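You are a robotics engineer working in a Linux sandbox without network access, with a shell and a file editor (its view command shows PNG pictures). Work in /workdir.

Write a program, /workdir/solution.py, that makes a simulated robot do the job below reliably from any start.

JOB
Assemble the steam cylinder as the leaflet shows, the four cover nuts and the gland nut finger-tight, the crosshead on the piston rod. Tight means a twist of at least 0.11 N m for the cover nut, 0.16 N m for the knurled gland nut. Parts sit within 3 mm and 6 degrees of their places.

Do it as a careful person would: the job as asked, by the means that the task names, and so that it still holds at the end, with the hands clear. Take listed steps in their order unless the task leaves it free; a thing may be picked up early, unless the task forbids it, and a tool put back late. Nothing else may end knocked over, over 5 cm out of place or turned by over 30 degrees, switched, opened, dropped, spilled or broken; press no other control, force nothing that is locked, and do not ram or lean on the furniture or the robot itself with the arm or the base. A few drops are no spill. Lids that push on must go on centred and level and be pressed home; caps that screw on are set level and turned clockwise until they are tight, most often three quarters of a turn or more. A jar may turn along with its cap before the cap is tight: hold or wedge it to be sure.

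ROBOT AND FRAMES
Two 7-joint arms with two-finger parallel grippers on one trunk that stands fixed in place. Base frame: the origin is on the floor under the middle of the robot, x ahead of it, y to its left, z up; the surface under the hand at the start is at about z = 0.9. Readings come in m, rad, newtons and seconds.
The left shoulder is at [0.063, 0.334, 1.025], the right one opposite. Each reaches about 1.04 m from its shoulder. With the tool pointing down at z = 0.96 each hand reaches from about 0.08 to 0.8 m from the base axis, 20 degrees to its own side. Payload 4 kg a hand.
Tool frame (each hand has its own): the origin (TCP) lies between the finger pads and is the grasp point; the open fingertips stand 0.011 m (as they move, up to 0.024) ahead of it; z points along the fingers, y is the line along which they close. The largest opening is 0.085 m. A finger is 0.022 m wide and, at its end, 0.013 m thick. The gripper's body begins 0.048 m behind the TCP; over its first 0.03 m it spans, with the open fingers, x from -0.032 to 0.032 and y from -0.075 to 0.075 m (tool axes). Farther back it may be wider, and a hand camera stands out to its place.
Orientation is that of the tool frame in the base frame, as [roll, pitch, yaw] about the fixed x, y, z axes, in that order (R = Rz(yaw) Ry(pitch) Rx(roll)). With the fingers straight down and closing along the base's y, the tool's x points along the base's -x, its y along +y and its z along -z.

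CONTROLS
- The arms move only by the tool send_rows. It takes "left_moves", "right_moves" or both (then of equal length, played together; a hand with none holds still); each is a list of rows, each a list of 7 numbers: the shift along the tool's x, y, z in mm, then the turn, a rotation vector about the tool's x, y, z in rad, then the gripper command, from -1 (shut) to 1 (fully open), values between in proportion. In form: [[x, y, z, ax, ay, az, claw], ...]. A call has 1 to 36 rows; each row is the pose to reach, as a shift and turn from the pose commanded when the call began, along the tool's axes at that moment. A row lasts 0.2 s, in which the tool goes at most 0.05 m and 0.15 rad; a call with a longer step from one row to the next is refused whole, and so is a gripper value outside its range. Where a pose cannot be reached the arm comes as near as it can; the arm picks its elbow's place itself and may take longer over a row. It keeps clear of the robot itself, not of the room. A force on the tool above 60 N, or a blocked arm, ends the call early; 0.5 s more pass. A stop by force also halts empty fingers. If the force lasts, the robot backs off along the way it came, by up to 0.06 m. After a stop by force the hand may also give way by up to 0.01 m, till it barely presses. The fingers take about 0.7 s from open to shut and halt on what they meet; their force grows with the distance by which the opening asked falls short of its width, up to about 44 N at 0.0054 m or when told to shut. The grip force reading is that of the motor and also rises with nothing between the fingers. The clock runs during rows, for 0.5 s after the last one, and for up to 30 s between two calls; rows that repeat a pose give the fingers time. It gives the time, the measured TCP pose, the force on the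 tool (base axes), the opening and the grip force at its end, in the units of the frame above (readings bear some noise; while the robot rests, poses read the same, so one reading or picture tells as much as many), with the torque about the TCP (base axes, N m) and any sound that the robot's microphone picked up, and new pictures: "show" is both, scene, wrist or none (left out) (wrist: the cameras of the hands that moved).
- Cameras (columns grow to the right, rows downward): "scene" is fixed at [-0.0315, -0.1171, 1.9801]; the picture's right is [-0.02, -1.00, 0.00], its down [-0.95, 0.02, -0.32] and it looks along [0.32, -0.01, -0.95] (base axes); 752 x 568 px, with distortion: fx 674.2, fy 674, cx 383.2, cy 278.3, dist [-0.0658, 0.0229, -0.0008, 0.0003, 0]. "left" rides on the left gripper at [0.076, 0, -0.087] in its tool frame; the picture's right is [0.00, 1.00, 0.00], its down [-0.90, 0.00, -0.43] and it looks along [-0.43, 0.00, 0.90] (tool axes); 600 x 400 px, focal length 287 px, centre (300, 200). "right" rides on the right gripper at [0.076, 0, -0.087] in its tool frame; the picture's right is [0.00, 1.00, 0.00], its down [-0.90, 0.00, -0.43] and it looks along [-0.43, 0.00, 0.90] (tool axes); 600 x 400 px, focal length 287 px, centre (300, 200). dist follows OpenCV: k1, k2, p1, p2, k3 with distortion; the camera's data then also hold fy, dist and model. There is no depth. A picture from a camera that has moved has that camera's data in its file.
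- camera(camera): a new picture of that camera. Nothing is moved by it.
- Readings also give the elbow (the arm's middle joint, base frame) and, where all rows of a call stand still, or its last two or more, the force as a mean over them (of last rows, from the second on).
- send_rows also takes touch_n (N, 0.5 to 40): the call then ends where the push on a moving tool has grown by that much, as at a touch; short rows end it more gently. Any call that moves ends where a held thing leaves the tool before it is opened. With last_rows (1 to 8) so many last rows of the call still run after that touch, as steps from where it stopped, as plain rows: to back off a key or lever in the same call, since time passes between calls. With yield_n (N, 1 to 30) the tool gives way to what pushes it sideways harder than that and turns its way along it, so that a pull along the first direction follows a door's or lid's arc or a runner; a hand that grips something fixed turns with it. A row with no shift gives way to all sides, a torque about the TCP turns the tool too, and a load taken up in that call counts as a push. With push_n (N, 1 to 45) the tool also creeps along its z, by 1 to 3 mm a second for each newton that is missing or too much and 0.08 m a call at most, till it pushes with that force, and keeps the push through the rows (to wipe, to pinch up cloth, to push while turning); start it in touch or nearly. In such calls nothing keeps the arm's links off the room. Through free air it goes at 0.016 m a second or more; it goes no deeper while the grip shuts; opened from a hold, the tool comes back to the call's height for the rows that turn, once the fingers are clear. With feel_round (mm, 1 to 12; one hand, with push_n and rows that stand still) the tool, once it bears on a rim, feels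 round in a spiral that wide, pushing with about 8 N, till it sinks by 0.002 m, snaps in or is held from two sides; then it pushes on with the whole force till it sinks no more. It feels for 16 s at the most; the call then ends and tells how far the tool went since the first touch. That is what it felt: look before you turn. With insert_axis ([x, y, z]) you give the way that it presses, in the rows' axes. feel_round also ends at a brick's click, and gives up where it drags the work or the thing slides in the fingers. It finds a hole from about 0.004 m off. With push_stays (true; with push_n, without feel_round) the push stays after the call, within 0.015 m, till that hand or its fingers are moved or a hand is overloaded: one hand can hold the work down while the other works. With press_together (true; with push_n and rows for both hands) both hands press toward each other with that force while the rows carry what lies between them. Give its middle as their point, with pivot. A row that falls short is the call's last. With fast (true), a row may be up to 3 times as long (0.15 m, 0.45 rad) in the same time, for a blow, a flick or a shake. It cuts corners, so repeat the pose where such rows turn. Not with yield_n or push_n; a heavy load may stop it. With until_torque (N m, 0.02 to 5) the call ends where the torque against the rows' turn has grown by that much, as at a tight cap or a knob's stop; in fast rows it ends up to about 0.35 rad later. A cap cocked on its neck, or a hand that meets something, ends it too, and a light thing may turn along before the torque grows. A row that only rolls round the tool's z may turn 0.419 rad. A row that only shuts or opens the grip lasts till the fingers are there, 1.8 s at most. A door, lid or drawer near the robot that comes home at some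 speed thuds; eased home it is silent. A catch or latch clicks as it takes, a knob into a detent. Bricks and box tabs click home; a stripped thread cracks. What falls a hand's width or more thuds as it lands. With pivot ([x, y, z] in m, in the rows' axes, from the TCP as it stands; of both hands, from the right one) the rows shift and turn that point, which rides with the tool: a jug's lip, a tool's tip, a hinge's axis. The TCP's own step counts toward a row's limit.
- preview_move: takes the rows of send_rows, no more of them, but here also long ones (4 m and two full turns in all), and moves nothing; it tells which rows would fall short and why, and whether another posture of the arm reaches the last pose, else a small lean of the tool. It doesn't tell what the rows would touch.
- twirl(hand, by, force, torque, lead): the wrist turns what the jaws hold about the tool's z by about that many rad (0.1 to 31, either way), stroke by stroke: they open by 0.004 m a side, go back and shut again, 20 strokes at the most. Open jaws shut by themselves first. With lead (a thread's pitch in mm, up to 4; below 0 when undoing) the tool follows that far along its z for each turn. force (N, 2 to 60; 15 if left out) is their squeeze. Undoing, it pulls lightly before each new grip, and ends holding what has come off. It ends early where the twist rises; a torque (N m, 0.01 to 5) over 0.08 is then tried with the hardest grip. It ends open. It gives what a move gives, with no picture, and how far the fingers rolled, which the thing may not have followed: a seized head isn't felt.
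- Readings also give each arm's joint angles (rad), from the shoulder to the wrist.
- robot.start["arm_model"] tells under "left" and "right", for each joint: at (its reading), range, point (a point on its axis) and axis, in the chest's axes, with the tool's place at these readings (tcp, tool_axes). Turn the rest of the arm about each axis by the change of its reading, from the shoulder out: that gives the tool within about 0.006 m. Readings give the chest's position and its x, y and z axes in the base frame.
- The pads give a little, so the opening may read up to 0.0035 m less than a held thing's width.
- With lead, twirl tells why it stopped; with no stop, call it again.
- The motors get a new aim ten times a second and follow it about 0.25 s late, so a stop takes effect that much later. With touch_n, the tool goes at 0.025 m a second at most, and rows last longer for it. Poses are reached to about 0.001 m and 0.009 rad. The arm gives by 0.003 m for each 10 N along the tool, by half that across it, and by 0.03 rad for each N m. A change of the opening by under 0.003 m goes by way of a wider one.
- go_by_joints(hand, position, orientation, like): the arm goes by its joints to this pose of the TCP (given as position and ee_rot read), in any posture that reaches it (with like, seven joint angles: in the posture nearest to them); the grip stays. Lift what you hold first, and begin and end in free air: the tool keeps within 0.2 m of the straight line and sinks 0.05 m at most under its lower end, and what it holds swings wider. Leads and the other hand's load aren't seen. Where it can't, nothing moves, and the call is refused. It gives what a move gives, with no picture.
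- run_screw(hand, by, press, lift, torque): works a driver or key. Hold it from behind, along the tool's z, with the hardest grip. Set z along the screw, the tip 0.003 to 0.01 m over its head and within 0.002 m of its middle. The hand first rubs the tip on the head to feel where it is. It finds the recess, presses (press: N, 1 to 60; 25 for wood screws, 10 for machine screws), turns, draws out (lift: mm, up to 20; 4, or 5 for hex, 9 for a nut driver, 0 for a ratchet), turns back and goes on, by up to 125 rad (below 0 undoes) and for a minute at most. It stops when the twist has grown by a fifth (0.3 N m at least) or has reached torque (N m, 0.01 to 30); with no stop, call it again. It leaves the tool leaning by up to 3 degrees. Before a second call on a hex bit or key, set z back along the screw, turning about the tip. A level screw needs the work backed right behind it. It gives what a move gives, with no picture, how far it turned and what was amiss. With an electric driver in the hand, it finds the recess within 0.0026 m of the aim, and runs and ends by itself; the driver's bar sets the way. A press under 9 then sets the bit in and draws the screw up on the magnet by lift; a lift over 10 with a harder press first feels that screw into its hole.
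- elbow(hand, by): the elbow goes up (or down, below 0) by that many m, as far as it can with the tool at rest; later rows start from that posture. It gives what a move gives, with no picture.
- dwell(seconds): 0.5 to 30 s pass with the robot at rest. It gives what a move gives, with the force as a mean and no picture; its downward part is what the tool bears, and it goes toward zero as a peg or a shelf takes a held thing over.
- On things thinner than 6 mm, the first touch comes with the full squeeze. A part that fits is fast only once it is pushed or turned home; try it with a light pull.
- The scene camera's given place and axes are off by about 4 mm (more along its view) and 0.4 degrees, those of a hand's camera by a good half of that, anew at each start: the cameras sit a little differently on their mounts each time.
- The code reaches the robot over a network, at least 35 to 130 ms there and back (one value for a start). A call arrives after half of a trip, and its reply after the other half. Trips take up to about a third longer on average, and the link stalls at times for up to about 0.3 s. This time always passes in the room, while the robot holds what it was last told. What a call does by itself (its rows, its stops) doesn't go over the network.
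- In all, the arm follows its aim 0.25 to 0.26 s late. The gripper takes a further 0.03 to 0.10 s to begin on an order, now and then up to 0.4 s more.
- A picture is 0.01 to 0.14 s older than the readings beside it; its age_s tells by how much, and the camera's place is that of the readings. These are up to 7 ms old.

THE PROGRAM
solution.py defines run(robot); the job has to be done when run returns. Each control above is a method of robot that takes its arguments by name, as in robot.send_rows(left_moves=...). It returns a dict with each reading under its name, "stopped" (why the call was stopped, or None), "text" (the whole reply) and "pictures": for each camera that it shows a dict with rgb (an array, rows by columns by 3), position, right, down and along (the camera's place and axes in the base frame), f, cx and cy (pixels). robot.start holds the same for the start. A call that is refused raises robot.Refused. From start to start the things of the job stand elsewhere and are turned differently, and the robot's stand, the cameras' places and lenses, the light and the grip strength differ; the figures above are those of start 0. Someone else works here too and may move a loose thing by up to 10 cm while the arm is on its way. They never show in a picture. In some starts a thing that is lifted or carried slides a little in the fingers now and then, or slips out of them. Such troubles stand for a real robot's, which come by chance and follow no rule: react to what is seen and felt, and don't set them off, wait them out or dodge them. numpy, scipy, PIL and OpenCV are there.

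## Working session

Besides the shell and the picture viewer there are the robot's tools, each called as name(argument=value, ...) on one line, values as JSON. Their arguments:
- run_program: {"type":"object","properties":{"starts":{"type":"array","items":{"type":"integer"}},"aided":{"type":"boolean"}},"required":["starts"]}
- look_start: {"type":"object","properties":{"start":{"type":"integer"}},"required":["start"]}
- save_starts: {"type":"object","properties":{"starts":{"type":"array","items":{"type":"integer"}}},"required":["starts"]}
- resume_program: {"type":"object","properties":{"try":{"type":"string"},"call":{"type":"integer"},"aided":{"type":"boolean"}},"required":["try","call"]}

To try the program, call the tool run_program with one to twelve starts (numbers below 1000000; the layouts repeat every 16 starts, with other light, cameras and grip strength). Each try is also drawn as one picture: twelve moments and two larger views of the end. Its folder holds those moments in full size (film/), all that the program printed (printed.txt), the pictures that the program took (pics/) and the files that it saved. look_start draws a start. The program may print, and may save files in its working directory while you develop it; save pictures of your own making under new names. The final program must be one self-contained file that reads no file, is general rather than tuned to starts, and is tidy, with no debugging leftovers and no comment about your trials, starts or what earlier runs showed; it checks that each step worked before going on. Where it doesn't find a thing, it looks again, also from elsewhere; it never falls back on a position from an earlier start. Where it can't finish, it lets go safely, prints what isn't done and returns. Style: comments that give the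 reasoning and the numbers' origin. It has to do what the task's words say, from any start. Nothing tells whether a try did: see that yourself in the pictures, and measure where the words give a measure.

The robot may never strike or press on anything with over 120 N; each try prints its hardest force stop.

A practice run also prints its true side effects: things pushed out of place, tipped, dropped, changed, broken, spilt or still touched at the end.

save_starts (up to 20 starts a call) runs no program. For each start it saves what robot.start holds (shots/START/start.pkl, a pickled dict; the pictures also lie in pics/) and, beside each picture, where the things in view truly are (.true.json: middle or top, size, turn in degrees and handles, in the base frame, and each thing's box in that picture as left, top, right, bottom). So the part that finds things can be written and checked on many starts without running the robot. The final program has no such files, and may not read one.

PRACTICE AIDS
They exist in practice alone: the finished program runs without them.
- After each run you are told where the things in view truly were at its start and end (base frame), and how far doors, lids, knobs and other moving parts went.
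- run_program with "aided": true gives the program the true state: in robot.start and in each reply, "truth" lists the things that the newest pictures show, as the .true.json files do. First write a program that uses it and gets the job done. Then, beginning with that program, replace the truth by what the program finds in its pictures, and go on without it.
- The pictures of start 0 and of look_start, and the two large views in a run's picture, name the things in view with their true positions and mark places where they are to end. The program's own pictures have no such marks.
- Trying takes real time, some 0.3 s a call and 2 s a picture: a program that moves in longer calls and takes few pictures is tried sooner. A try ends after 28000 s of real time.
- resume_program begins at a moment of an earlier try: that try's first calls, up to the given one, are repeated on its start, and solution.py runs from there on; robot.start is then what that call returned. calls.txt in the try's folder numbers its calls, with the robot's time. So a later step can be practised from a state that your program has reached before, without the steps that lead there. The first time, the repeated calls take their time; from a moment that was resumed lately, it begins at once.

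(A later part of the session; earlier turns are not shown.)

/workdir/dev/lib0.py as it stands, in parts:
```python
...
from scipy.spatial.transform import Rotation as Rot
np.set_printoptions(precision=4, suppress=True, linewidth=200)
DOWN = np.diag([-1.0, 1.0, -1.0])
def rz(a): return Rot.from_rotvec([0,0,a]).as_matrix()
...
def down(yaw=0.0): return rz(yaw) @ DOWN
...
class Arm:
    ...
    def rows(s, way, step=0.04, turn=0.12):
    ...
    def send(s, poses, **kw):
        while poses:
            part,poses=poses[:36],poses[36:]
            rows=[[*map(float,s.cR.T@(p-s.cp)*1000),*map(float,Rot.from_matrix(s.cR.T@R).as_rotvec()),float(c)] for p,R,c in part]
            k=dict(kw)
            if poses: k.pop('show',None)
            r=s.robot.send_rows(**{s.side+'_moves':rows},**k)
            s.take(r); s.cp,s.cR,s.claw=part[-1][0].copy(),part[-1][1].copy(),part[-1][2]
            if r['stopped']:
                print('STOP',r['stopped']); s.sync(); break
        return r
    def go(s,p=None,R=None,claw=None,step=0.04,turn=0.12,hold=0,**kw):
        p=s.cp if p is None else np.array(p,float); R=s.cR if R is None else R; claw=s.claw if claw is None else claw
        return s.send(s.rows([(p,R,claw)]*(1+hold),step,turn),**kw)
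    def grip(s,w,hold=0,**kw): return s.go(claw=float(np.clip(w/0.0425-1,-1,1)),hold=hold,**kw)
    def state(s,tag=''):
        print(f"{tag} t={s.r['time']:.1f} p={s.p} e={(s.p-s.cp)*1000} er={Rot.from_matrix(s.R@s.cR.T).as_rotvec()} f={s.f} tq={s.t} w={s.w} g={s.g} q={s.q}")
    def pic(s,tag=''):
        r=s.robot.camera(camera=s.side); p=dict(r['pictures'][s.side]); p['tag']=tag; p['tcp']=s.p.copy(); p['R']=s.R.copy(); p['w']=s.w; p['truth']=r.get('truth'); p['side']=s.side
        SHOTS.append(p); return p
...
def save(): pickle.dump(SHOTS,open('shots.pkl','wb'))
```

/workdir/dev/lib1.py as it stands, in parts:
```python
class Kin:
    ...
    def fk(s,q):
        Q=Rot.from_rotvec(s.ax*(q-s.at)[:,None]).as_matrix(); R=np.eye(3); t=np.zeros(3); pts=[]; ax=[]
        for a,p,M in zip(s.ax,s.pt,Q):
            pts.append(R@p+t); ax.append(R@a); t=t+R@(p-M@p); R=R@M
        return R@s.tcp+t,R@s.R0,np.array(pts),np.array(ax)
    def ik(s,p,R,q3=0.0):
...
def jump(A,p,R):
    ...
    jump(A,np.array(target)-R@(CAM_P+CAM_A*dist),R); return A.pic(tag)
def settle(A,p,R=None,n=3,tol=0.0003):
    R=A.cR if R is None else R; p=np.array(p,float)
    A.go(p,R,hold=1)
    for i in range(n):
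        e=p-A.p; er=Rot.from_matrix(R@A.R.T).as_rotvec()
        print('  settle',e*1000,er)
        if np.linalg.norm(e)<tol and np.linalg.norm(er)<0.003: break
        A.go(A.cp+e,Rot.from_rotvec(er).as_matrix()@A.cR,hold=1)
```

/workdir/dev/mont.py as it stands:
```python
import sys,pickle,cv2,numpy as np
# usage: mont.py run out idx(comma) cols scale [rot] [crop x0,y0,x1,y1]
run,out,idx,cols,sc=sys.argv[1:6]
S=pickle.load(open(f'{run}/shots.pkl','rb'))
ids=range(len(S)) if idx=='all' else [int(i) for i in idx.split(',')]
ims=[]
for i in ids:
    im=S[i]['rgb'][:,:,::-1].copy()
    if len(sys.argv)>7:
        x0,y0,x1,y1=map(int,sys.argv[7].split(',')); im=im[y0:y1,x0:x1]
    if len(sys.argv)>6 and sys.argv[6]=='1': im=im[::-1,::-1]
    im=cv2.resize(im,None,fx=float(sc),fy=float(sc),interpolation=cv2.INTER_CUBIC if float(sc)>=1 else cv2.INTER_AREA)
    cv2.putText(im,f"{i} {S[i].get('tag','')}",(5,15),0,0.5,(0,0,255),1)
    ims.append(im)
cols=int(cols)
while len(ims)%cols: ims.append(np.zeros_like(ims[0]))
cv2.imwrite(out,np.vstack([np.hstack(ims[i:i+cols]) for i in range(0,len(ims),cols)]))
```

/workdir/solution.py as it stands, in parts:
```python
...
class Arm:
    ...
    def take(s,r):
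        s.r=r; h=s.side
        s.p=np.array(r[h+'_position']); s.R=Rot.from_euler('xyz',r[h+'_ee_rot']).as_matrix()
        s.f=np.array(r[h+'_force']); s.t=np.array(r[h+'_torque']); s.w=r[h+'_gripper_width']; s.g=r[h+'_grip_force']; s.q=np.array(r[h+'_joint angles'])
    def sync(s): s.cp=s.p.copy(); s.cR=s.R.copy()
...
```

View /workdir/v/a.png

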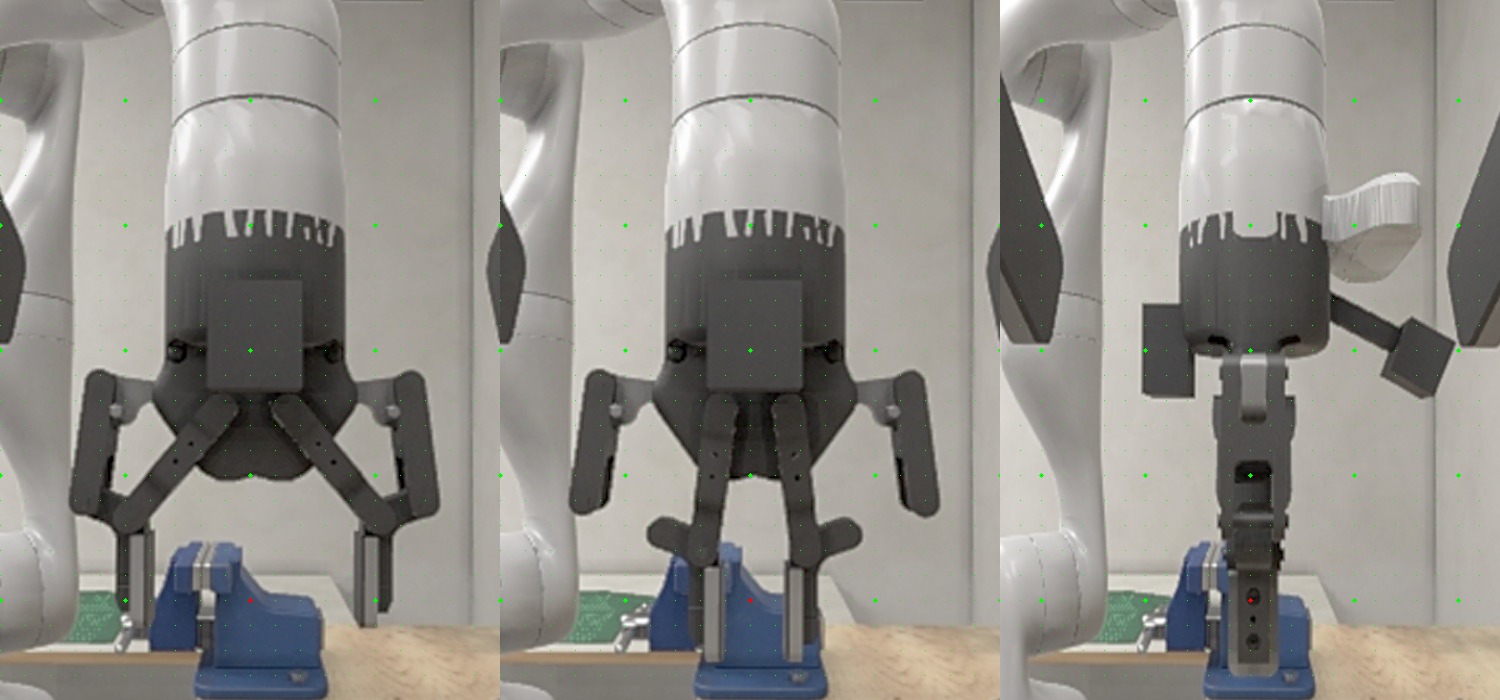

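```bash
cd /workdir && cat > dev/lib2.py <<'EOF'
def tip(w): return 0.0244-0.05715+np.sqrt(0.05715**2-(w/2-0.0055)**2)
def travel(A,p,R,**kw):
    if not hasattr(A,'kin'): A.kin=Kin(A.robot.start,A.side)
    K=A.kin; p=np.array(p,float); q0=K.ik(A.cp,A.cR); q1=K.ik(p,R)
    if q0 is None or q1 is None or abs(q0[6]-A.q[6])>1.5: return jump(A,p,R)
    n=max(1,int(np.abs(q1-q0).max()/0.3)+1)
    way=[]
    for i in range(1,n+1):
        _,Ri,_,_=K.fk(q0+(q1-q0)*i/n); way.append((A.cp+(p-A.cp)*i/n,Ri,A.claw))
    way[-1]=(p,R,A.claw)
    r=A.send(A.rows(way+[way[-1]]),**kw)
    el=K.fk(q1)[2][3]; d=np.linalg.norm(K.fk(A.q)[2][3]-el)
    print('travel elbow off',d.round(3),'dq7',(A.q[6]-q1[6]).round(2),'t',A.r['time'])
    if d>0.10: jump(A,p,R)
    return r
def tr(A,*names):
    p=A.pic(' '.join(names)); out=[]
    for t in p['truth'] or []:
        if any(n in t['name'] for n in names): print('   TRUE',t['name'],t['centre'],t['yaw'],t['tilt'],t['foot_top_z']); out.append(t)
    return out
def touch(A,z,n=3,step=0.002,**kw):
    r=A.go([A.cp[0],A.cp[1],z],step=step,touch_n=n,**kw); A.state('touch'); return r
CYL=np.array([0.4060,0.0788,0.0])
Z=np.array([0,0,1.0])
EOF
sed -i "s/print('STOP',r\['stopped'\]); s.sync()/print('STOP',r['stopped'][:70]); s.sync()/; s/ q={s.q}\")/\")/; s/precision=4/precision=4/" dev/lib0.py
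sed -i "s/        print('  settle',e\*1000,er)//; s/n=3,tol=0.0003/n=3,tol=0.0005/; s/np.linalg.norm(er)<0.003/np.linalg.norm(er)<0.006/" dev/lib1.py
cat > dev/e4.py <<'EOF'
def run(robot):
    L,R=Arm(robot,'left'),Arm(robot,'right')
    travel(R,[0.25,-0.40,1.22],down(-0.6))
    G=np.array([0.308,0.2623,0]); yaw=np.radians(-2.7); Rg=down(np.pi+yaw); u=rz(yaw)@[0,1,0]
    L.grip(0.042)
    travel(L,G+u*0.0457+Z*1.15,Rg)
    settle(L,G+u*0.0457+Z*0.95,Rg); tr(L,'gasket')
    touch(L,0.93,3)
    L.grip(0,hold=4); L.state('shut'); tr(L,'gasket')
    L.go(L.cp+Z*0.02,step=0.005,hold=2); L.state('lift'); tr(L,'gasket')
    L.go(L.cp+Z*0.13); 
    u=np.array([0,1,0.]); travel(L,CYL+u*0.0457+Z*1.09,down(np.pi)); 
    settle(L,CYL+u*0.0457+Z*1.06); tr(L,'gasket')
    touch(L,1.02,4); tr(L,'gasket')
    L.grip(0.042,hold=3); tr(L,'gasket')
    L.go(L.cp+Z*0.08); tr(L,'gasket')
    save()
EOF
cat dev/lib[012].py dev/e4.py > solution.py
```

```text
(no output)
```

run_program(starts=[0], aided=true)

```text
start 0: the program ran to its end; ended at 40 s after 26 calls; force stops 0; side effects: none; picture: runs/005_start0/film.png
truly, at the start (base frame, m): piston with rod middle [0.52, -0.01, 0.972], turned 79.0 degrees; copper gasket middle [0.308, 0.263, 0.915], turned -93.0 degrees; back cover middle [0.509, 0.263, 0.922], turned 39.0 degrees; neck bush middle [0.303, -0.117, 0.912], turned 125.0 degrees; packing ring middle [0.529, 0.057, 0.904], turned 37.0 degrees; packing ring middle [0.423, 0.0, 0.911], turned 14.0 degrees; crosshead middle [0.36, -0.299, 0.927], turned -66.0 degrees; cover nut middle [0.28, 0.039, 0.904], turned 175.0 degrees; cover nut middle [0.287, -0.216, 0.912], turned -142.0 degrees; cover nut middle [0.276, -0.452, 0.904], turned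 173.0 degrees; cover nut middle [0.269, 0.114, 0.904], turned 29.0 degrees; knurled gland nut middle [0.335, -0.395, 0.908], turned 69.0 degrees; cylinder leaflet middle [0.502, -0.28, 1.033], turned -90.0 degrees; ink pad middle [0.686, -0.09, 0.908], turned -90.0 degrees; job card middle [0.686, 0.08, 0.9], turned -84.0 degrees; steel parts dish middle [0.726, 0.25, 0.921], turned -90.0 degrees
truly, at the end (base frame, m): piston with rod middle [0.52, -0.01, 0.972], turned 79.0 degrees; copper gasket middle [0.407, 0.077, 1.028], turned -90.0 degrees; back cover middle [0.509, 0.263, 0.922], turned 39.0 degrees; neck bush middle [0.303, -0.117, 0.912], turned 125.0 degrees; packing ring middle [0.529, 0.057, 0.904], turned 37.0 degrees; packing ring middle [0.423, 0.0, 0.911], turned 14.0 degrees; crosshead middle [0.36, -0.299, 0.927], turned -66.0 degrees; cover nut middle [0.28, 0.039, 0.904], turned 175.0 degrees; cover nut middle [0.287, -0.216, 0.912], turned -142.0 degrees; cover nut middle [0.276, -0.452, 0.904], turned 173.0 degrees; cover nut middle [0.269, 0.114, 0.904], turned 29.0 degrees; knurled gland nut middle [0.335, -0.395, 0.908], turned 69.0 degrees; job card middle [0.686, 0.08, 0.9], turned -84.0 degrees; cylinder leaflet middle [0.502, -0.28, 1.033], turned -90.0 degrees; ink pad middle [0.686, -0.09, 0.908], turned -90.0 degrees; steel parts dish middle [0.726, 0.25, 0.921], turned -90.0 degrees
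truly, parts that move: vice jaw slides from 0 (shut) to 80 (open) mm: 0 at the start, 0 to 0 on the way, 0 at the end; vice screw bar turns from 0 (shut) to 200 (open) degrees: 0 at the start, 0 to 0 on the way, 0 at the end; left fitting bench drawer slides from 0 (shut) to 445 (open) mm: 0 at the start, 0 to 0 on the way, 0 at the end
jump dq 0.057 dt 6.5 e [ 0.1 -0.4 -0.5]
travel elbow off 0.024 dq7 -0.07 t 14.0
   TRUE copper gasket [0.308, 0.263, 0.915] -93.0 0 [0.914, 0.916]
touch t=21.9 p=[0.3101 0.3072 0.9303] e=[-0.4111  0.1029  0.3   ] er=[-0.005   0.0042 -0.0015] f=[-0.9  0.1 -0.6] tq=[ 0.02 -0.03  0.01] w=0.0423 g=0.0
shut t=23.8 p=[0.3102 0.3072 0.9305] e=[-0.3111  0.1029  0.5   ] er=[-0.003   0.0041 -0.0015] f=[0.1 0.1 3.3] tq=[0.05 0.05 0.  ] w=0.0323 g=43.7
   TRUE copper gasket [0.308, 0.261, 0.915] -93.0 0 [0.914, 0.916]
lift t=25.8 p=[0.3113 0.3074 0.9495] e=[ 0.7889  0.3029 -0.5   ] er=[-0.0031  0.0022 -0.0015] f=[ 0.4 -0.5 -0.9] tq=[ 0.06 -0.03  0.  ] w=0.0323 g=44.1
   TRUE copper gasket [0.309, 0.261, 0.934] -93.0 0 [0.933, 0.935]
travel elbow off 0.008 dq7 0.04 t 29.4
   TRUE copper gasket [0.406, 0.078, 1.045] -90.0 0 [1.044, 1.046]
STOP stopped in row 12 (left hand): the force on the tool changed by as muc
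touch t=36.7 p=[0.4072 0.1228 1.0435] e=[0. 0. 0.] er=[0. 0. 0.] f=[-0.6  0.8  1.9] tq=[ 0.1  -0.08  0.01] w=0.0323 g=43.6
   TRUE copper gasket [0.407, 0.077, 1.028] -90.0 0 [1.027, 1.029]
   TRUE copper gasket [0.407, 0.077, 1.028] -90.0 0 [1.027, 1.029]
   TRUE copper gasket [0.407, 0.077, 1.028] -90.0 0 [1.027, 1.029]
```

```bash
cd /workdir; R=$(ls -d runs/* | tail -1); head -c 1500 $R/printed.txt; python3 dev/mont.py $R v/a.png 0,1,2,3,4,6 3 0.85
```

```text
jump dq 0.057 dt 6.5 e [ 0.1 -0.4 -0.5]
travel elbow off 0.024 dq7 -0.07 t 14.0
   TRUE copper gasket [0.308, 0.263, 0.915] -93.0 0 [0.914, 0.916]
touch t=21.9 p=[0.3101 0.3072 0.9303] e=[-0.4111  0.1029  0.3   ] er=[-0.005   0.0042 -0.0015] f=[-0.9  0.1 -0.6] tq=[ 0.02 -0.03  0.01] w=0.0423 g=0.0
shut t=23.8 p=[0.3102 0.3072 0.9305] e=[-0.3111  0.1029  0.5   ] er=[-0.003   0.0041 -0.0015] f=[0.1 0.1 3.3] tq=[0.05 0.05 0.  ] w=0.0323 g=43.7
   TRUE copper gasket [0.308, 0.261, 0.915] -93.0 0 [0.914, 0.916]
lift t=25.8 p=[0.3113 0.3074 0.9495] e=[ 0.7889  0.3029 -0.5   ] er=[-0.0031  0.0022 -0.0015] f=[ 0.4 -0.5 -0.9] tq=[ 0.06 -0.03  0.  ] w=0.0323 g=44.1
   TRUE copper gasket [0.309, 0.261, 0.934] -93.0 0 [0.933, 0.935]
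travel elbow off 0.008 dq7 0.04 t 29.4
   TRUE copper gasket [0.406, 0.078, 1.045] -90.0 0 [1.044, 1.046]
STOP stopped in row 12 (left hand): the force on the tool changed by as muc
touch t=36.7 p=[0.4072 0.1228 1.0435] e=[0. 0. 0.] er=[0. 0. 0.] f=[-0.6  0.8  1.9] tq=[ 0.1  -0.08  0.01] w=0.0323 g=43.6
   TRUE copper gasket [0.407, 0.077, 1.028] -90.0 0 [1.027, 1.029]
   TRUE copper gasket [0.407, 0.077, 1.028] -90.0 0 [1.027, 1.029]
   TRUE copper gasket [0.407, 0.077, 1.028] -90.0 0 [1.027, 1.029]
```

View /workdir/v/a.png

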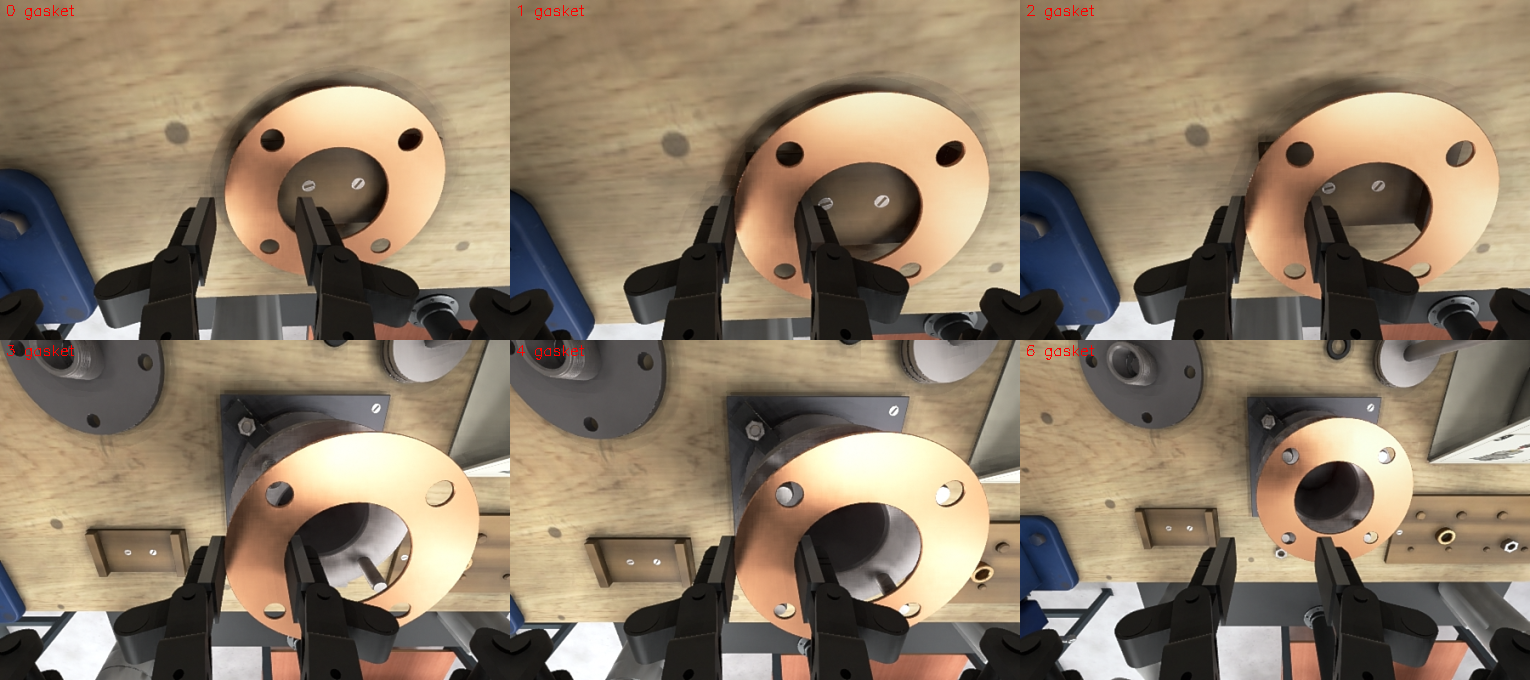

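```bash
cd /workdir && cat > dev/e5.py <<'EOF'
def run(robot):
    L=Arm(robot,'left')
    def pe(tag): print(tag.ljust(10),((L.p-L.cp)*1000).round(1),(Rot.from_matrix(L.R@L.cR.T).as_rotvec()*1000).round(0))
    P=np.array([0.40,0.20,1.12])
    travel(L,P,down(np.pi/2)); pe('travel')
    for i in range(3): L.go(hold=1); pe('hold')
    for i in range(5): L.go(L.cp-Z*0.005,step=0.002); pe('dn5')
    for i in range(3): L.go(L.cp-Z*0.002,step=0.001); pe('dn2')
    for i in range(8): L.go(L.cp+[0.0004,0,0]); pe('x.4')
    for i in range(6): L.go(L.cp+[0,-0.0005,0]); pe('y-.5')
    for i in range(3):
        L.go(P); pe('up'); L.go(P-Z*0.04,step=0.004); pe('down40')
    for i in range(3):
        L.go(P); L.go(P-Z*0.04,step=0.002,touch_n=5); pe('down40t')
    for i in range(4):
        T=P+[0.01*i,0,-0.02]
        L.send([(T+0.002*(1-k/8)*np.array([np.cos(k*2.1),np.sin(k*2.1),np.cos(k*np.pi)]),L.cR,L.claw) for k in range(9)]); pe('dither')
EOF
cat dev/lib[012].py dev/e5.py > solution.py
```

```text
(no output)
```

run_program(starts=[0], aided=true)

```text
start 0: the program ran to its end; ended at 65 s after 42 calls; force stops 0; side effects: none; picture: runs/006_start0/film.png
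truly, at the start (base frame, m): piston with rod middle [0.52, -0.01, 0.972], turned 79.0 degrees; copper gasket middle [0.308, 0.263, 0.915], turned -93.0 degrees; back cover middle [0.509, 0.263, 0.922], turned 39.0 degrees; neck bush middle [0.303, -0.117, 0.912], turned 125.0 degrees; packing ring middle [0.529, 0.057, 0.904], turned 37.0 degrees; packing ring middle [0.423, 0.0, 0.911], turned 14.0 degrees; crosshead middle [0.36, -0.299, 0.927], turned -66.0 degrees; cover nut middle [0.28, 0.039, 0.904], turned 175.0 degrees; cover nut middle [0.287, -0.216, 0.912], turned -142.0 degrees; cover nut middle [0.276, -0.452, 0.904], turned 173.0 degrees; cover nut middle [0.269, 0.114, 0.904], turned 29.0 degrees; knurled gland nut middle [0.335, -0.395, 0.908], turned 69.0 degrees; cylinder leaflet middle [0.502, -0.28, 1.033], turned -90.0 degrees; ink pad middle [0.686, -0.09, 0.908], turned -90.0 degrees; job card middle [0.686, 0.08, 0.9], turned -84.0 degrees; steel parts dish middle [0.726, 0.25, 0.921], turned -90.0 degrees
truly, at the end (base frame, m): piston with rod middle [0.52, -0.01, 0.972], turned 79.0 degrees; copper gasket middle [0.308, 0.263, 0.915], turned -93.0 degrees; back cover middle [0.509, 0.263, 0.922], turned 39.0 degrees; neck bush middle [0.303, -0.117, 0.912], turned 125.0 degrees; packing ring middle [0.529, 0.057, 0.904], turned 37.0 degrees; packing ring middle [0.423, 0.0, 0.911], turned 14.0 degrees; crosshead middle [0.36, -0.299, 0.927], turned -66.0 degrees; cover nut middle [0.28, 0.039, 0.904], turned 175.0 degrees; cover nut middle [0.287, -0.216, 0.912], turned -142.0 degrees; cover nut middle [0.276, -0.452, 0.904], turned 173.0 degrees; cover nut middle [0.269, 0.114, 0.904], turned 29.0 degrees; knurled gland nut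 middle [0.335, -0.395, 0.908], turned 69.0 degrees; cylinder leaflet middle [0.502, -0.28, 1.033], turned -90.0 degrees; job card middle [0.686, 0.08, 0.9], turned -84.0 degrees; left fitting bench drawer middle [0.418, 0.331, 0.777], slid to 0.0 (shut 0.0, open 0.445); steel parts dish middle [0.726, 0.25, 0.921], turned -90.0 degrees
truly, parts that move: left fitting bench drawer slides from 0 (shut) to 445 (open) mm: 0 at the start, 0 to 0 on the way, 0 at the end
travel elbow off 0.007 dq7 0.03 t 3.9
travel     [-0.2  0.5 -1. ] [-3.  4. -0.]
hold       [ 0.   0.3 -1.1] [-2.  4. -2.]
hold       [-0.1  0.3 -1. ] [-2.  4. -2.]
hold       [-0.1  0.3 -1. ] [-2.  4. -2.]
dn5        [ 0.  -0.8 -1.1] [-2.  4. -2.]
dn5        [ 0.2  0.2 -0.1] [-2.  4. -2.]
dn5        [0.2 0.1 0.4] [-2.  4. -2.]
dn5        [-0.4  0.2  0.3] [-2.  4. -2.]
dn5        [0.3 0.3 0.5] [-2.  4. -2.]
dn2        [-0.1  0.   0.2] [-2.  2. -2.]
dn2        [-0.2  0.  -0.4] [-2.  4. -2.]
dn2        [ 0.1  0.  -0.1] [-2.  4. -2.]
x.4        [-0.2  0.  -0. ] [-2.  4. -2.]
x.4        [-0.7  0.  -0. ] [-2.  4. -2.]
x.4        [-0.1 -0.2  0.2] [-2.  4. -2.]
x.4        [-0.6  0.2 -1.2] [-2.  4. -2.]
x.4        [-0.1 -0.1 -1.1] [-2.  4. -2.]
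x.4        [-0.6 -0.1 -1.1] [-2.  4. -2.]
x.4        [ 0.6 -0.1 -0.7] [-2.  4. -2.]
x.4        [ 0.1 -0.1 -0.8] [-2.  4. -2.]
y-.5       [ 0.1  0.4 -0.8] [-2.  4. -2.]
y-.5       [ 0.2 -0.4 -0.7] [-2.  4. -2.]
y-.5       [ 0.2  0.2 -0.8] [-2.  4. -2.]
y-.5       [ 0.2  0.7 -0.7] [-2.  4. -2.]
y-.5       [ 0.2  0.1 -0.8] [-2.  4. -2.]
y-.5       [ 0.1 -0.3 -0.8] [-2.  4. -2.]
up         [0.6 0.2 1.6] [-4. -0. -2.]
down40     [-1.   0.1 -0.3] [-2.  4. -1.]
up         [-0.6  0.1  2. ] [-4.  2. -1.]
down40     [-0.1 -0.4  0.2] [-2.  4. -1.]
up         [ 1.6 -1.8  0.2] [-4.  0. -2.]
down40     [ 0.6 -0.7  0.1] [-2.  4. -2.]
down40t    [0.2 0.2 0.5] [-2.  4. -2.]
down40t    [ 0.3 -0.4  0.4] [-2.  4. -1.]
down40t    [ 0.1 -0.3  0.2] [-2.  4. -1.]
dither     [ 0.2  0.  -0.4] [-2.  4. -1.]
dither     [-0.5 -0.1 -1. ] [-2.  4. -1.]
dither     [-0.3  0.8 -1. ] [-2.  4. -1.]
dither     [0.3 0.5 0.1] [-2.  4. -1.]
```

```bash
cd /workdir && cat >> dev/lib2.py <<'EOF'
def aim(A,p,R=None,tol=0.0005,n=6):
    R=A.cR if R is None else R; p=np.array(p,float); A.go(p,R,step=0.01)
    for i in range(n):
        e=(p-A.p)*[1,1,0]
        if np.linalg.norm(e)<tol: break
        off=(A.cp-p)*0.5+e*0.8
        A.go(p+off,R)
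    print('aim',i,((A.p-p)*1000).round(1),((A.cp-p)*1000).round(1))
def still(A,n=2,**kw):
    r=A.robot.send_rows(**{A.side+'_moves':[[0,0,0,0,0,0,A.claw]]*n},**kw); A.take(r); cR=A.cR; A.sync(); A.cR=cR
    print('  TEXT',r['text'].split('[0.0, 0.0, 1.0]]')[-1].strip()[-400:]); A.state('still'); return r
def twirl(A,**kw):
    r=A.robot.twirl(hand=A.side,**kw); A.take(r); A.sync(); A.claw=float(np.clip(A.w/0.0425-1,-1,1))
    print('  TWIRL',r['text'].split('chest axes')[-1].split('\n',1)[-1][-500:]); A.state('twirl'); print(A.q); return r
EOF
cat > dev/e6.py <<'EOF'
def run(robot):
    L,R=Arm(robot,'left'),Arm(robot,'right')
    travel(R,[0.25,-0.40,1.22],down(-0.6))
    G=np.array([0.308,0.2623,0]); yaw=np.radians(-2.7); Rg=down(np.pi+yaw); u=rz(yaw)@[0,1,0]
    L.grip(0.042)
    travel(L,G+u*0.0457+Z*1.15,Rg)
    L.go(G+u*0.0457+Z*0.95,Rg,hold=1)
    touch(L,0.92,3); L.go(L.cp+Z*0.003,Rg)
    L.grip(0,hold=4); L.state('shut'); tr(L,'gasket')
    L.go(L.cp+Z*0.15); 
    u=np.array([0,1,0.]); travel(L,CYL+u*0.0457+Z*1.09,down(np.pi)); 
    L.go(CYL+u*0.0457+Z*1.05+[0.001,-0.001,0]); tr(L,'gasket')
    touch(L,1.03,3); 
    still(L,push_n=8,feel_round=4); tr(L,'gasket')
    L.grip(0.042,hold=3); tr(L,'gasket')
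    L.go(L.cp+Z*0.1)
    # piston
    P=np.array([0.5203,-0.0112,0]); Rg=down(np.pi/2+1)
    L.grip(0.04); travel(L,P+Z*1.15,Rg); L.go(P+Z*1.04,hold=1); L.grip(0,hold=4); L.state('piston'); tr(L,'piston')
    L.go(L.cp+Z*0.14); travel(L,CYL+Z*1.18,Rg); tr(L,'piston')
    L.go(CYL+Z*1.145+[0.001,0,0],hold=1); touch(L,1.10,4); tr(L,'piston')
    if L.p[2]>1.12: still(L,push_n=8,feel_round=4)
    touch(L,1.04,8,step=0.005);  tr(L,'piston')
    L.grip(0.04,hold=3); L.go([*L.cp[:2],1.16]); tr(L,'piston')
    # cover
    K=np.array([0.5089,0.2620,0]); yaw=np.radians(84.2-45); Rg=down(yaw+np.pi/2)
    L.grip(0.06); travel(L,K+Z*1.15,Rg); L.go(K+Z*0.945,hold=1); L.grip(0,hold=4); L.state('cover'); tr(L,'cover')
    L.go(L.cp+Z*0.19); travel(L,CYL+Z*1.135,down(np.pi/2)); tr(L,'back')
    L.go(CYL+Z*1.12+[0.001,0,0],hold=1); touch(L,1.03,4); tr(L,'back')
    if L.p[2]>1.05: still(L,push_n=8,feel_round=4); tr(L,'back'); touch(L,1.03,6)
    if L.p[2]>1.05: still(L,push_n=8,feel_round=4); tr(L,'back'); touch(L,1.03,6)
    L.grip(0.06,hold=3); L.go([*L.cp[:2],1.14]); tr(L,'back','piston','gasket')
    save()
EOF
cat dev/lib[012].py dev/e6.py > solution.py
cat > dev/last.sh <<'EOF'
ls -d /workdir/runs/* | tail -1
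EOF
```

```text
(no output)
```

run_program(starts=[0], aided=true)

```text
start 0: the program ran to its end; ended at 101 s after 49 calls; force stops 0; side effects: none; picture: runs/007_start0/film.png
truly, at the start (base frame, m): piston with rod middle [0.52, -0.01, 0.972], turned 79.0 degrees; copper gasket middle [0.308, 0.263, 0.915], turned -93.0 degrees; back cover middle [0.509, 0.263, 0.922], turned 39.0 degrees; neck bush middle [0.303, -0.117, 0.912], turned 125.0 degrees; packing ring middle [0.529, 0.057, 0.904], turned 37.0 degrees; packing ring middle [0.423, 0.0, 0.911], turned 14.0 degrees; crosshead middle [0.36, -0.299, 0.927], turned -66.0 degrees; cover nut middle [0.28, 0.039, 0.904], turned 175.0 degrees; cover nut middle [0.287, -0.216, 0.912], turned -142.0 degrees; cover nut middle [0.276, -0.452, 0.904], turned 173.0 degrees; cover nut middle [0.269, 0.114, 0.904], turned 29.0 degrees; knurled gland nut middle [0.335, -0.395, 0.908], turned 69.0 degrees; cylinder leaflet middle [0.502, -0.28, 1.033], turned -90.0 degrees; ink pad middle [0.686, -0.09, 0.908], turned -90.0 degrees; job card middle [0.686, 0.08, 0.9], turned -84.0 degrees; steel parts dish middle [0.726, 0.25, 0.921], turned -90.0 degrees
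truly, at the end (base frame, m): piston with rod middle [0.406, 0.08, 0.995], turned 80.0 degrees; copper gasket middle [0.405, 0.08, 1.001], turned -90.0 degrees; back cover middle [0.407, 0.08, 1.02], turned 0.0 degrees; neck bush middle [0.303, -0.117, 0.912], turned 125.0 degrees; packing ring middle [0.529, 0.057, 0.904], turned 37.0 degrees; packing ring middle [0.423, 0.0, 0.911], turned 14.0 degrees; crosshead middle [0.36, -0.299, 0.927], turned -66.0 degrees; cover nut middle [0.28, 0.039, 0.904], turned 175.0 degrees; cover nut middle [0.287, -0.216, 0.912], turned -142.0 degrees; cover nut middle [0.276, -0.452, 0.904], turned 173.0 degrees; cover nut middle [0.269, 0.114, 0.904], turned 29.0 degrees; knurled gland nut middle [0.335, -0.395, 0.908], turned 69.0 degrees; cylinder leaflet middle [0.502, -0.282, 1.033], turned -90.0 degrees; job card middle [0.686, 0.08, 0.9], turned -84.0 degrees; ink pad middle [0.686, -0.09, 0.908], turned -90.0 degrees; steel parts dish middle [0.726, 0.25, 0.921], turned -90.0 degrees
truly, parts that move: vice jaw slides from 0 (shut) to 80 (open) mm: 0 at the start, 0 to 0 on the way, 0 at the end; vice screw bar turns from 0 (shut) to 200 (open) degrees: 0 at the start, 0 to 0 on the way, 0 at the end; left fitting bench drawer slides from 0 (shut) to 445 (open) mm: 0 at the start, 0 to 0 on the way, 0 at the end
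 2.882]
right_elbow: [-0.0376, -0.3063, 1.4345]
left joints allow a turn about the tool's z of: [4.712, -2.618]
the left tool went since the first touch: [-0.0011, 0.0014, -0.0012]
chest position: [0.0, -0.0, 1.0247]
chest axes: [[1.0, 0.0, 0.0001], [0.0, 1.0, 0.0001], [-0.0001, -0.0001, 1.0]]
still t=47.4 p=[0.4051 0.1259 1.0219] e=[0. 0. 0.] er=[ 0.009  -0.008  -0.0019] f=[-0.6 -4.6  5.5] tq=[0.08 0.01 0.28] w=0.0319 g=43.8
   TRUE copper gasket [0.405, 0.08, 1.007] -90.0 1 [1.004, 1.009]
   TRUE copper gasket [0.405, 0.08, 1.001] -90.0 0 [1.0, 1.002]
travel elbow off 0.007 dq7 -0.01 t 54.9
piston t=58.4 p=[ 0.5219 -0.0097  1.0413] e=[1.6 1.5 1.3] er=[-0.0193 -0.0233 -0.0053] f=[-2.7  2.9  9.2] tq=[-0.89 -0.52 -0.03] w=0.0139 g=43.7
   TRUE piston with rod [0.521, -0.01, 0.973] 79.0 1 [0.9, 1.046]
jump dq 0.019 dt 2.7 e [ 0.  -0.3  0.1]
   TRUE piston with rod [0.404, 0.08, 1.111] 79.0 1 [1.038, 1.184]
touch t=69.5 p=[0.4084 0.079  1.0998] e=[ 1.4  0.2 -0.2] er=[0.0008 0.0042 0.0038] f=[-0.8  0.2 -6.2] tq=[-0.03  0.03  0.04] w=0.0139 g=43.6
   TRUE piston with rod [0.407, 0.08, 1.031] 80.0 0 [0.958, 1.104]
STOP stopped in row 10 (left hand): the force on the tool changed by as muc
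touch t=72.2 p=[0.4073 0.0794 1.0632] e=[0. 0. 0.] er=[0. 0. 0.] f=[-0.4  0.1 -5.7] tq=[-0.04 -0.02 -0.01] w=0.0139 g=43.2
   TRUE piston with rod [0.406, 0.08, 0.995] 80.0 0 [0.922, 1.067]
   TRUE piston with rod [0.406, 0.08, 0.995] 80.0 0 [0.922, 1.067]
travel elbow off 0.002 dq7 0.01 t 78.5
cover t=82.6 p=[0.5103 0.2602 0.9458] e=[ 1.4 -1.8  0.8] er=[-0.0008 -0.0053 -0.0054] f=[ 2.2  0.6 -0.4] tq=[-0.01  0.05  0.02] w=0.0344 g=43.7
   TRUE back cover [0.509, 0.262, 0.923] 39.0 0 [0.9, 0.945]
   TRUE cover nut [0.28, 0.039, 0.904] 175.0 0 [0.9, 0.908]
   TRUE cover nut [0.287, -0.216, 0.912] -142.0 0 [0.908, 0.916]
   TRUE cover nut [0.276, -0.452, 0.904] 173.0 0 [0.9, 0.908]
   TRUE cover nut [0.269, 0.114, 0.904] 29.0 0 [0.9, 0.908]
travel elbow off 0.017 dq7 -0.05 t 86.6
   TRUE back cover [0.407, 0.081, 1.112] 0.0 0 [1.09, 1.135]
STOP stopped in row 5 (left hand): the force on the tool changed by as much
touch t=97.2 p=[0.4066 0.0778 1.0439] e=[0. 0. 0.] er=[0. 0. 0.] f=[-0.6 -0.7 -9.3] tq=[0.   0.02 0.02] w=0.0344 g=43.5
   TRUE back cover [0.407, 0.081, 1.021] 0.0 0 [0.998, 1.043]
   TRUE piston with rod [0.406, 0.08, 0.995] 80.0 0 [0.922, 1.067]
   TRUE copper gasket [0.405, 0.08, 1.001] -90.0 0 [1.0, 1.002]
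   TRUE back cover [0.407, 0.08, 1.02] 0.0 0 [0.998, 1.043]
```

```bash
cd /workdir; R=$(sh dev/last.sh); head -c 4500 $R/printed.txt | cut -c1-330
```

```text
jump dq 0.056 dt 6.5 e [0.1 0.  0.1]
travel elbow off 0.024 dq7 -0.08 t 14.0
STOP stopped in row 13 (left hand): the force on the tool changed by as muc
touch t=19.1 p=[0.3106 0.3076 0.927 ] e=[0. 0. 0.] er=[0. 0. 0.] f=[-0.4 -0.7  1.2] tq=[-0.03  0.    0.  ] w=0.0423 g=0.0
shut t=22.0 p=[0.3099 0.3076 0.9297] e=[-0.7  0.  -0.3] er=[0.0017 0.0019 0.0001] f=[-0.7  0.6 -0.7] tq=[ 0.07  0.01 -0.03] w=0.0319 g=43.8
   TRUE copper gasket [0.308, 0.262, 0.915] -93.0 0 [0.914, 0.916]
travel elbow off 0.005 dq7 0.02 t 25.7
   TRUE copper gasket [0.406, 0.079, 1.036] -90.0 0 [1.035, 1.038]
STOP stopped in row 6 (left hand): the force on the tool changed by as much
touch t=28.8 p=[0.4058 0.1245 1.0422] e=[0. 0. 0.] er=[0. 0. 0.] f=[ 0.3  0.5 -1.5] tq=[ 0.04  0.01 -0.01] w=0.0319 g=43.9
  TEXT gripper_width: 0.0849
right_grip_force: 0.0
right_joint angles: [-0.304, -0.234, 0.033, 1.494, 0.01, 1.88, 2.882]
right_elbow: [-0.0376, -0.3063, 1.4345]
left joints allow a turn about the tool's z of: [4.712, -2.618]
the left tool went since the first touch: [-0.0011, 0.0014, -0.0012]
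chest position: [0.0, -0.0, 1.0247]
chest axes: [[1.0, 0.0, 0.0001], [0.0, 1.0, 0.0001], [-0.0001, -0.0001, 1.0]]
still t=47.4 p=[0.4051 0.1259 1.0219] e=[0. 0. 0.] er=[ 0.009  -0.008  -0.0019] f=[-0.6 -4.6  5.5] tq=[0.08 0.01 0.28] w=0.0319 g=43.8
   TRUE copper gasket [0.405, 0.08, 1.007] -90.0 1 [1.004, 1.009]
   TRUE copper gasket [0.405, 0.08, 1.001] -90.0 0 [1.0, 1.002]
travel elbow off 0.007 dq7 -0.01 t 54.9
piston t=58.4 p=[ 0.5219 -0.0097  1.0413] e=[1.6 1.5 1.3] er=[-0.0193 -0.0233 -0.0053] f=[-2.7  2.9  9.2] tq=[-0.89 -0.52 -0.03] w=0.0139 g=43.7
   TRUE piston with rod [0.521, -0.01, 0.973] 79.0 1 [0.9, 1.046]
jump dq 0.019 dt 2.7 e [ 0.  -0.3  0.1]
   TRUE piston with rod [0.404, 0.08, 1.111] 79.0 1 [1.038, 1.184]
touch t=69.5 p=[0.4084 0.079  1.0998] e=[ 1.4  0.2 -0.2] er=[0.0008 0.0042 0.0038] f=[-0.8  0.2 -6.2] tq=[-0.03  0.03  0.04] w=0.0139 g=43.6
   TRUE piston with rod [0.407, 0.08, 1.031] 80.0 0 [0.958, 1.104]
STOP stopped in row 10 (left hand): the force on the tool changed by as muc
touch t=72.2 p=[0.4073 0.0794 1.0632] e=[0. 0. 0.] er=[0. 0. 0.] f=[-0.4  0.1 -5.7] tq=[-0.04 -0.02 -0.01] w=0.0139 g=43.2
   TRUE piston with rod [0.406, 0.08, 0.995] 80.0 0 [0.922, 1.067]
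   TRUE piston with rod [0.406, 0.08, 0.995] 80.0 0 [0.922, 1.067]
travel elbow off 0.002 dq7 0.01 t 78.5
cover t=82.6 p=[0.5103 0.2602 0.9458] e=[ 1.4 -1.8  0.8] er=[-0.0008 -0.0053 -0.0054] f=[ 2.2  0.6 -0.4] tq=[-0.01  0.05  0.02] w=0.0344 g=43.7
   TRUE back cover [0.509, 0.262, 0.923] 39.0 0 [0.9, 0.945]
   TRUE cover nut [0.28, 0.039, 0.904] 175.0 0 [0.9, 0.908]
   TRUE cover nut [0.287, -0.216, 0.912] -142.0 0 [0.908, 0.916]
   TRUE cover nut [0.276, -0.452, 0.904] 173.0 0 [0.9, 0.908]
   TRUE cover nut [0.269, 0.114, 0.904] 29.0 0 [0.9, 0.908]
travel elbow off 0.017 dq7 -0.05 t 86.6
   TRUE back cover [0.407, 0.081, 1.112] 0.0 0 [1.09, 1.135]
STOP stopped in row 5 (left hand): the force on the tool changed by as much
touch t=97.2 p=[0.4066 0.0778 1.0439] e=[0. 0. 0.] er=[0. 0. 0.] f=[-0.6 -0.7 -9.3] tq=[0.   0.02 0.02] w=0.0344 g=43.5
   TRUE back cover [0.407, 0.081, 1.021] 0.0 0 [0.998, 1.043]
   TRUE piston with rod [0.406, 0.08, 0.995] 80.0 0 [0.922, 1.067]
   TRUE copper gasket [0.405, 0.08, 1.001] -90.0 0 [1.0, 1.002]
   TRUE back cover [0.407, 0.08, 1.02] 0.0 0 [0.998, 1.043]
```

```bash
cd /workdir && python3 - <<'EOF'
s=open('dev/lib2.py').read()
s=s.replace("""r['text'].split('[0.0, 0.0, 1.0]]')[-1].strip()[-400:]""","said(r)").replace("""r['text'].split('chest axes')[-1].split('\\n',1)[-1][-500:]""","said(r)").replace("; print(A.q)","")
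s+='''
def said(r): return ' | '.join(l for l in r['text'].split('\\n') if not l.startswith(('left_','right_','chest','time')))
'''
s=s.replace("if any(n in t['name'] for n in names):","if any(n in t['name'] for n in names) and np.linalg.norm(np.array(t['centre'][:2])-A.p[:2])<0.09:")
open('dev/lib2.py','w').write(s)
EOF
cat > dev/e7.py <<'EOF'
def run(robot):
    L=Arm(robot,'left')
    N=np.array([0.28,0.038,0]); Rg=down(np.radians(85))
    L.grip(0.03); travel(L,N+Z*1.13,Rg); L.go(N+Z*0.94,hold=0); tr(L,'cover nut'); L.go(N+Z*0.9255,step=0.005); L.grip(0,hold=3); L.state('nut'); tr(L,'cover nut')
    L.go(N+Z*1.11)
    S=CYL+[-0.0354,0.0354,0]; travel(L,S+Z*1.11,down(np.radians(135))); tr(L,'cover nut')
    aim(L,S+Z*1.056); tr(L,'cover nut')
    touch(L,1.035,3); tr(L,'cover nut')
    twirl(L,by=6,force=15,torque=0.15,lead=1.5); tr(L,'cover nut')
    twirl(L,by=31,force=15,torque=0.15,lead=1.5); tr(L,'cover nut')
    save()
EOF
cat dev/lib[012].py dev/e7.py > solution.py; tail -2 runs/007_start0/calls.txt
```

```text
48 100.4 s send_rows
49 100.6 s camera
```

resume_program(try="007_start0", call=49, aided=true)

```text
start 0: the program ran to its end; ended at 197 s after 24 calls; force stops 0; side effects: none; picture: runs/008_start0/film.png
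truly, at the start (base frame, m): piston with rod middle [0.52, -0.01, 0.972], turned 79.0 degrees; copper gasket middle [0.308, 0.263, 0.915], turned -93.0 degrees; back cover middle [0.509, 0.263, 0.922], turned 39.0 degrees; neck bush middle [0.303, -0.117, 0.912], turned 125.0 degrees; packing ring middle [0.529, 0.057, 0.904], turned 37.0 degrees; packing ring middle [0.423, 0.0, 0.911], turned 14.0 degrees; crosshead middle [0.36, -0.299, 0.927], turned -66.0 degrees; cover nut middle [0.28, 0.039, 0.904], turned 175.0 degrees; cover nut middle [0.287, -0.216, 0.912], turned -142.0 degrees; cover nut middle [0.276, -0.452, 0.904], turned 173.0 degrees; cover nut middle [0.269, 0.114, 0.904], turned 29.0 degrees; knurled gland nut middle [0.335, -0.395, 0.908], turned 69.0 degrees; cylinder leaflet middle [0.502, -0.28, 1.033], turned -90.0 degrees; ink pad middle [0.686, -0.09, 0.908], turned -90.0 degrees; job card middle [0.686, 0.08, 0.9], turned -84.0 degrees; steel parts dish middle [0.726, 0.25, 0.921], turned -90.0 degrees
truly, at the end (base frame, m): piston with rod middle [0.42, 0.059, 1.059], turned 83.0 degrees; copper gasket middle [0.407, 0.079, 1.001], turned -90.0 degrees; back cover middle [0.509, 0.263, 0.922], turned 39.0 degrees; neck bush middle [0.303, -0.117, 0.912], turned 125.0 degrees; packing ring middle [0.529, 0.057, 0.904], turned 37.0 degrees; packing ring middle [0.423, 0.0, 0.911], turned 14.0 degrees; crosshead middle [0.36, -0.299, 0.927], turned -66.0 degrees; cover nut middle [0.371, 0.115, 1.021], turned 71.0 degrees; cover nut middle [0.287, -0.216, 0.912], turned -142.0 degrees; cover nut middle [0.276, -0.452, 0.904], turned 173.0 degrees; cover nut middle [0.269, 0.114, 0.904], turned 29.0 degrees; knurled gland nut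 middle [0.335, -0.395, 0.908], turned 69.0 degrees; left fitting bench drawer middle [0.418, 0.331, 0.777], slid to 0.0 (shut 0.0, open 0.445); job card middle [0.686, 0.08, 0.9], turned -84.0 degrees; cylinder leaflet middle [0.502, -0.28, 1.033], turned -90.0 degrees; ink pad middle [0.686, -0.09, 0.908], turned -90.0 degrees
truly, parts that move: vice jaw slides from 0 (shut) to 80 (open) mm: 0 at the start, 0 to 0 on the way, 0 at the end; vice screw bar turns from 0 (shut) to 200 (open) degrees: 0 at the start, 0 to 0 on the way, 0 at the end; left fitting bench drawer slides from 0 (shut) to 445 (open) mm: 0 at the start, 0 to 0 on the way, 0 at the end; second fitting bench drawer slides from 0 (shut) to 445 (open) mm: 0 at the start, 0 to 0 on the way, 0 at the end
travel elbow off 0.015 dq7 -0.05 t 82.9
   TRUE cover nut [0.28, 0.039, 0.904] 175.0 0 [0.9, 0.908]
   TRUE cover nut [0.269, 0.114, 0.904] 29.0 0 [0.9, 0.908]
nut t=87.8 p=[0.2813 0.0411 0.9258] e=[1.3 3.1 0.3] er=[0.0033 0.0033 0.0001] f=[-0.5  0.2  0.9] tq=[-0.03 -0.01  0.  ] w=0.0169 g=44.0
   TRUE cover nut [0.281, 0.039, 0.904] 175.0 0 [0.9, 0.908]
   TRUE cover nut [0.269, 0.114, 0.904] 29.0 0 [0.9, 0.908]
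travel elbow off 0.008 dq7 -0.02 t 92.0
   TRUE cover nut [0.373, 0.113, 1.087] -135.0 1 [1.083, 1.091]
aim 5 [ 0.6  0.8 -0.3] [-1.  -1.3  0. ]
   TRUE cover nut [0.373, 0.113, 1.034] -135.0 1 [1.03, 1.038]
STOP stopped in row 4 (left hand): the force on the tool changed by as much
touch t=100.6 p=[0.3717 0.1153 1.0528] e=[0. 0. 0.] er=[0. 0. 0.] f=[0.1 0.  0.7] tq=[-0.01  0.   -0.03] w=0.0169 g=43.8
   TRUE cover nut [0.373, 0.114, 1.031] -135.0 1 [1.027, 1.035]
  TWIRL fingers rolled: 6.004 | strokes: 4
twirl t=136.2 p=[0.3706 0.1153 1.0496] e=[0. 0. 0.] er=[0. 0. 0.] f=[-0.9  0.2  0.2] tq=[-0.01  0.   -0.02] w=0.026 g=0.1
   TRUE cover nut [0.371, 0.115, 1.025] -119.0 0 [1.021, 1.029]
  TWIRL fingers rolled: 15.533 | strokes: 6
twirl t=196.8 p=[0.371  0.1147 1.0457] e=[0. 0. 0.] er=[0. 0. 0.] f=[ 0.   0.4 -0.6] tq=[0.02 0.   0.  ] w=0.026 g=0.1
   TRUE cover nut [0.371, 0.115, 1.021] 71.0 0 [1.017, 1.025]
```

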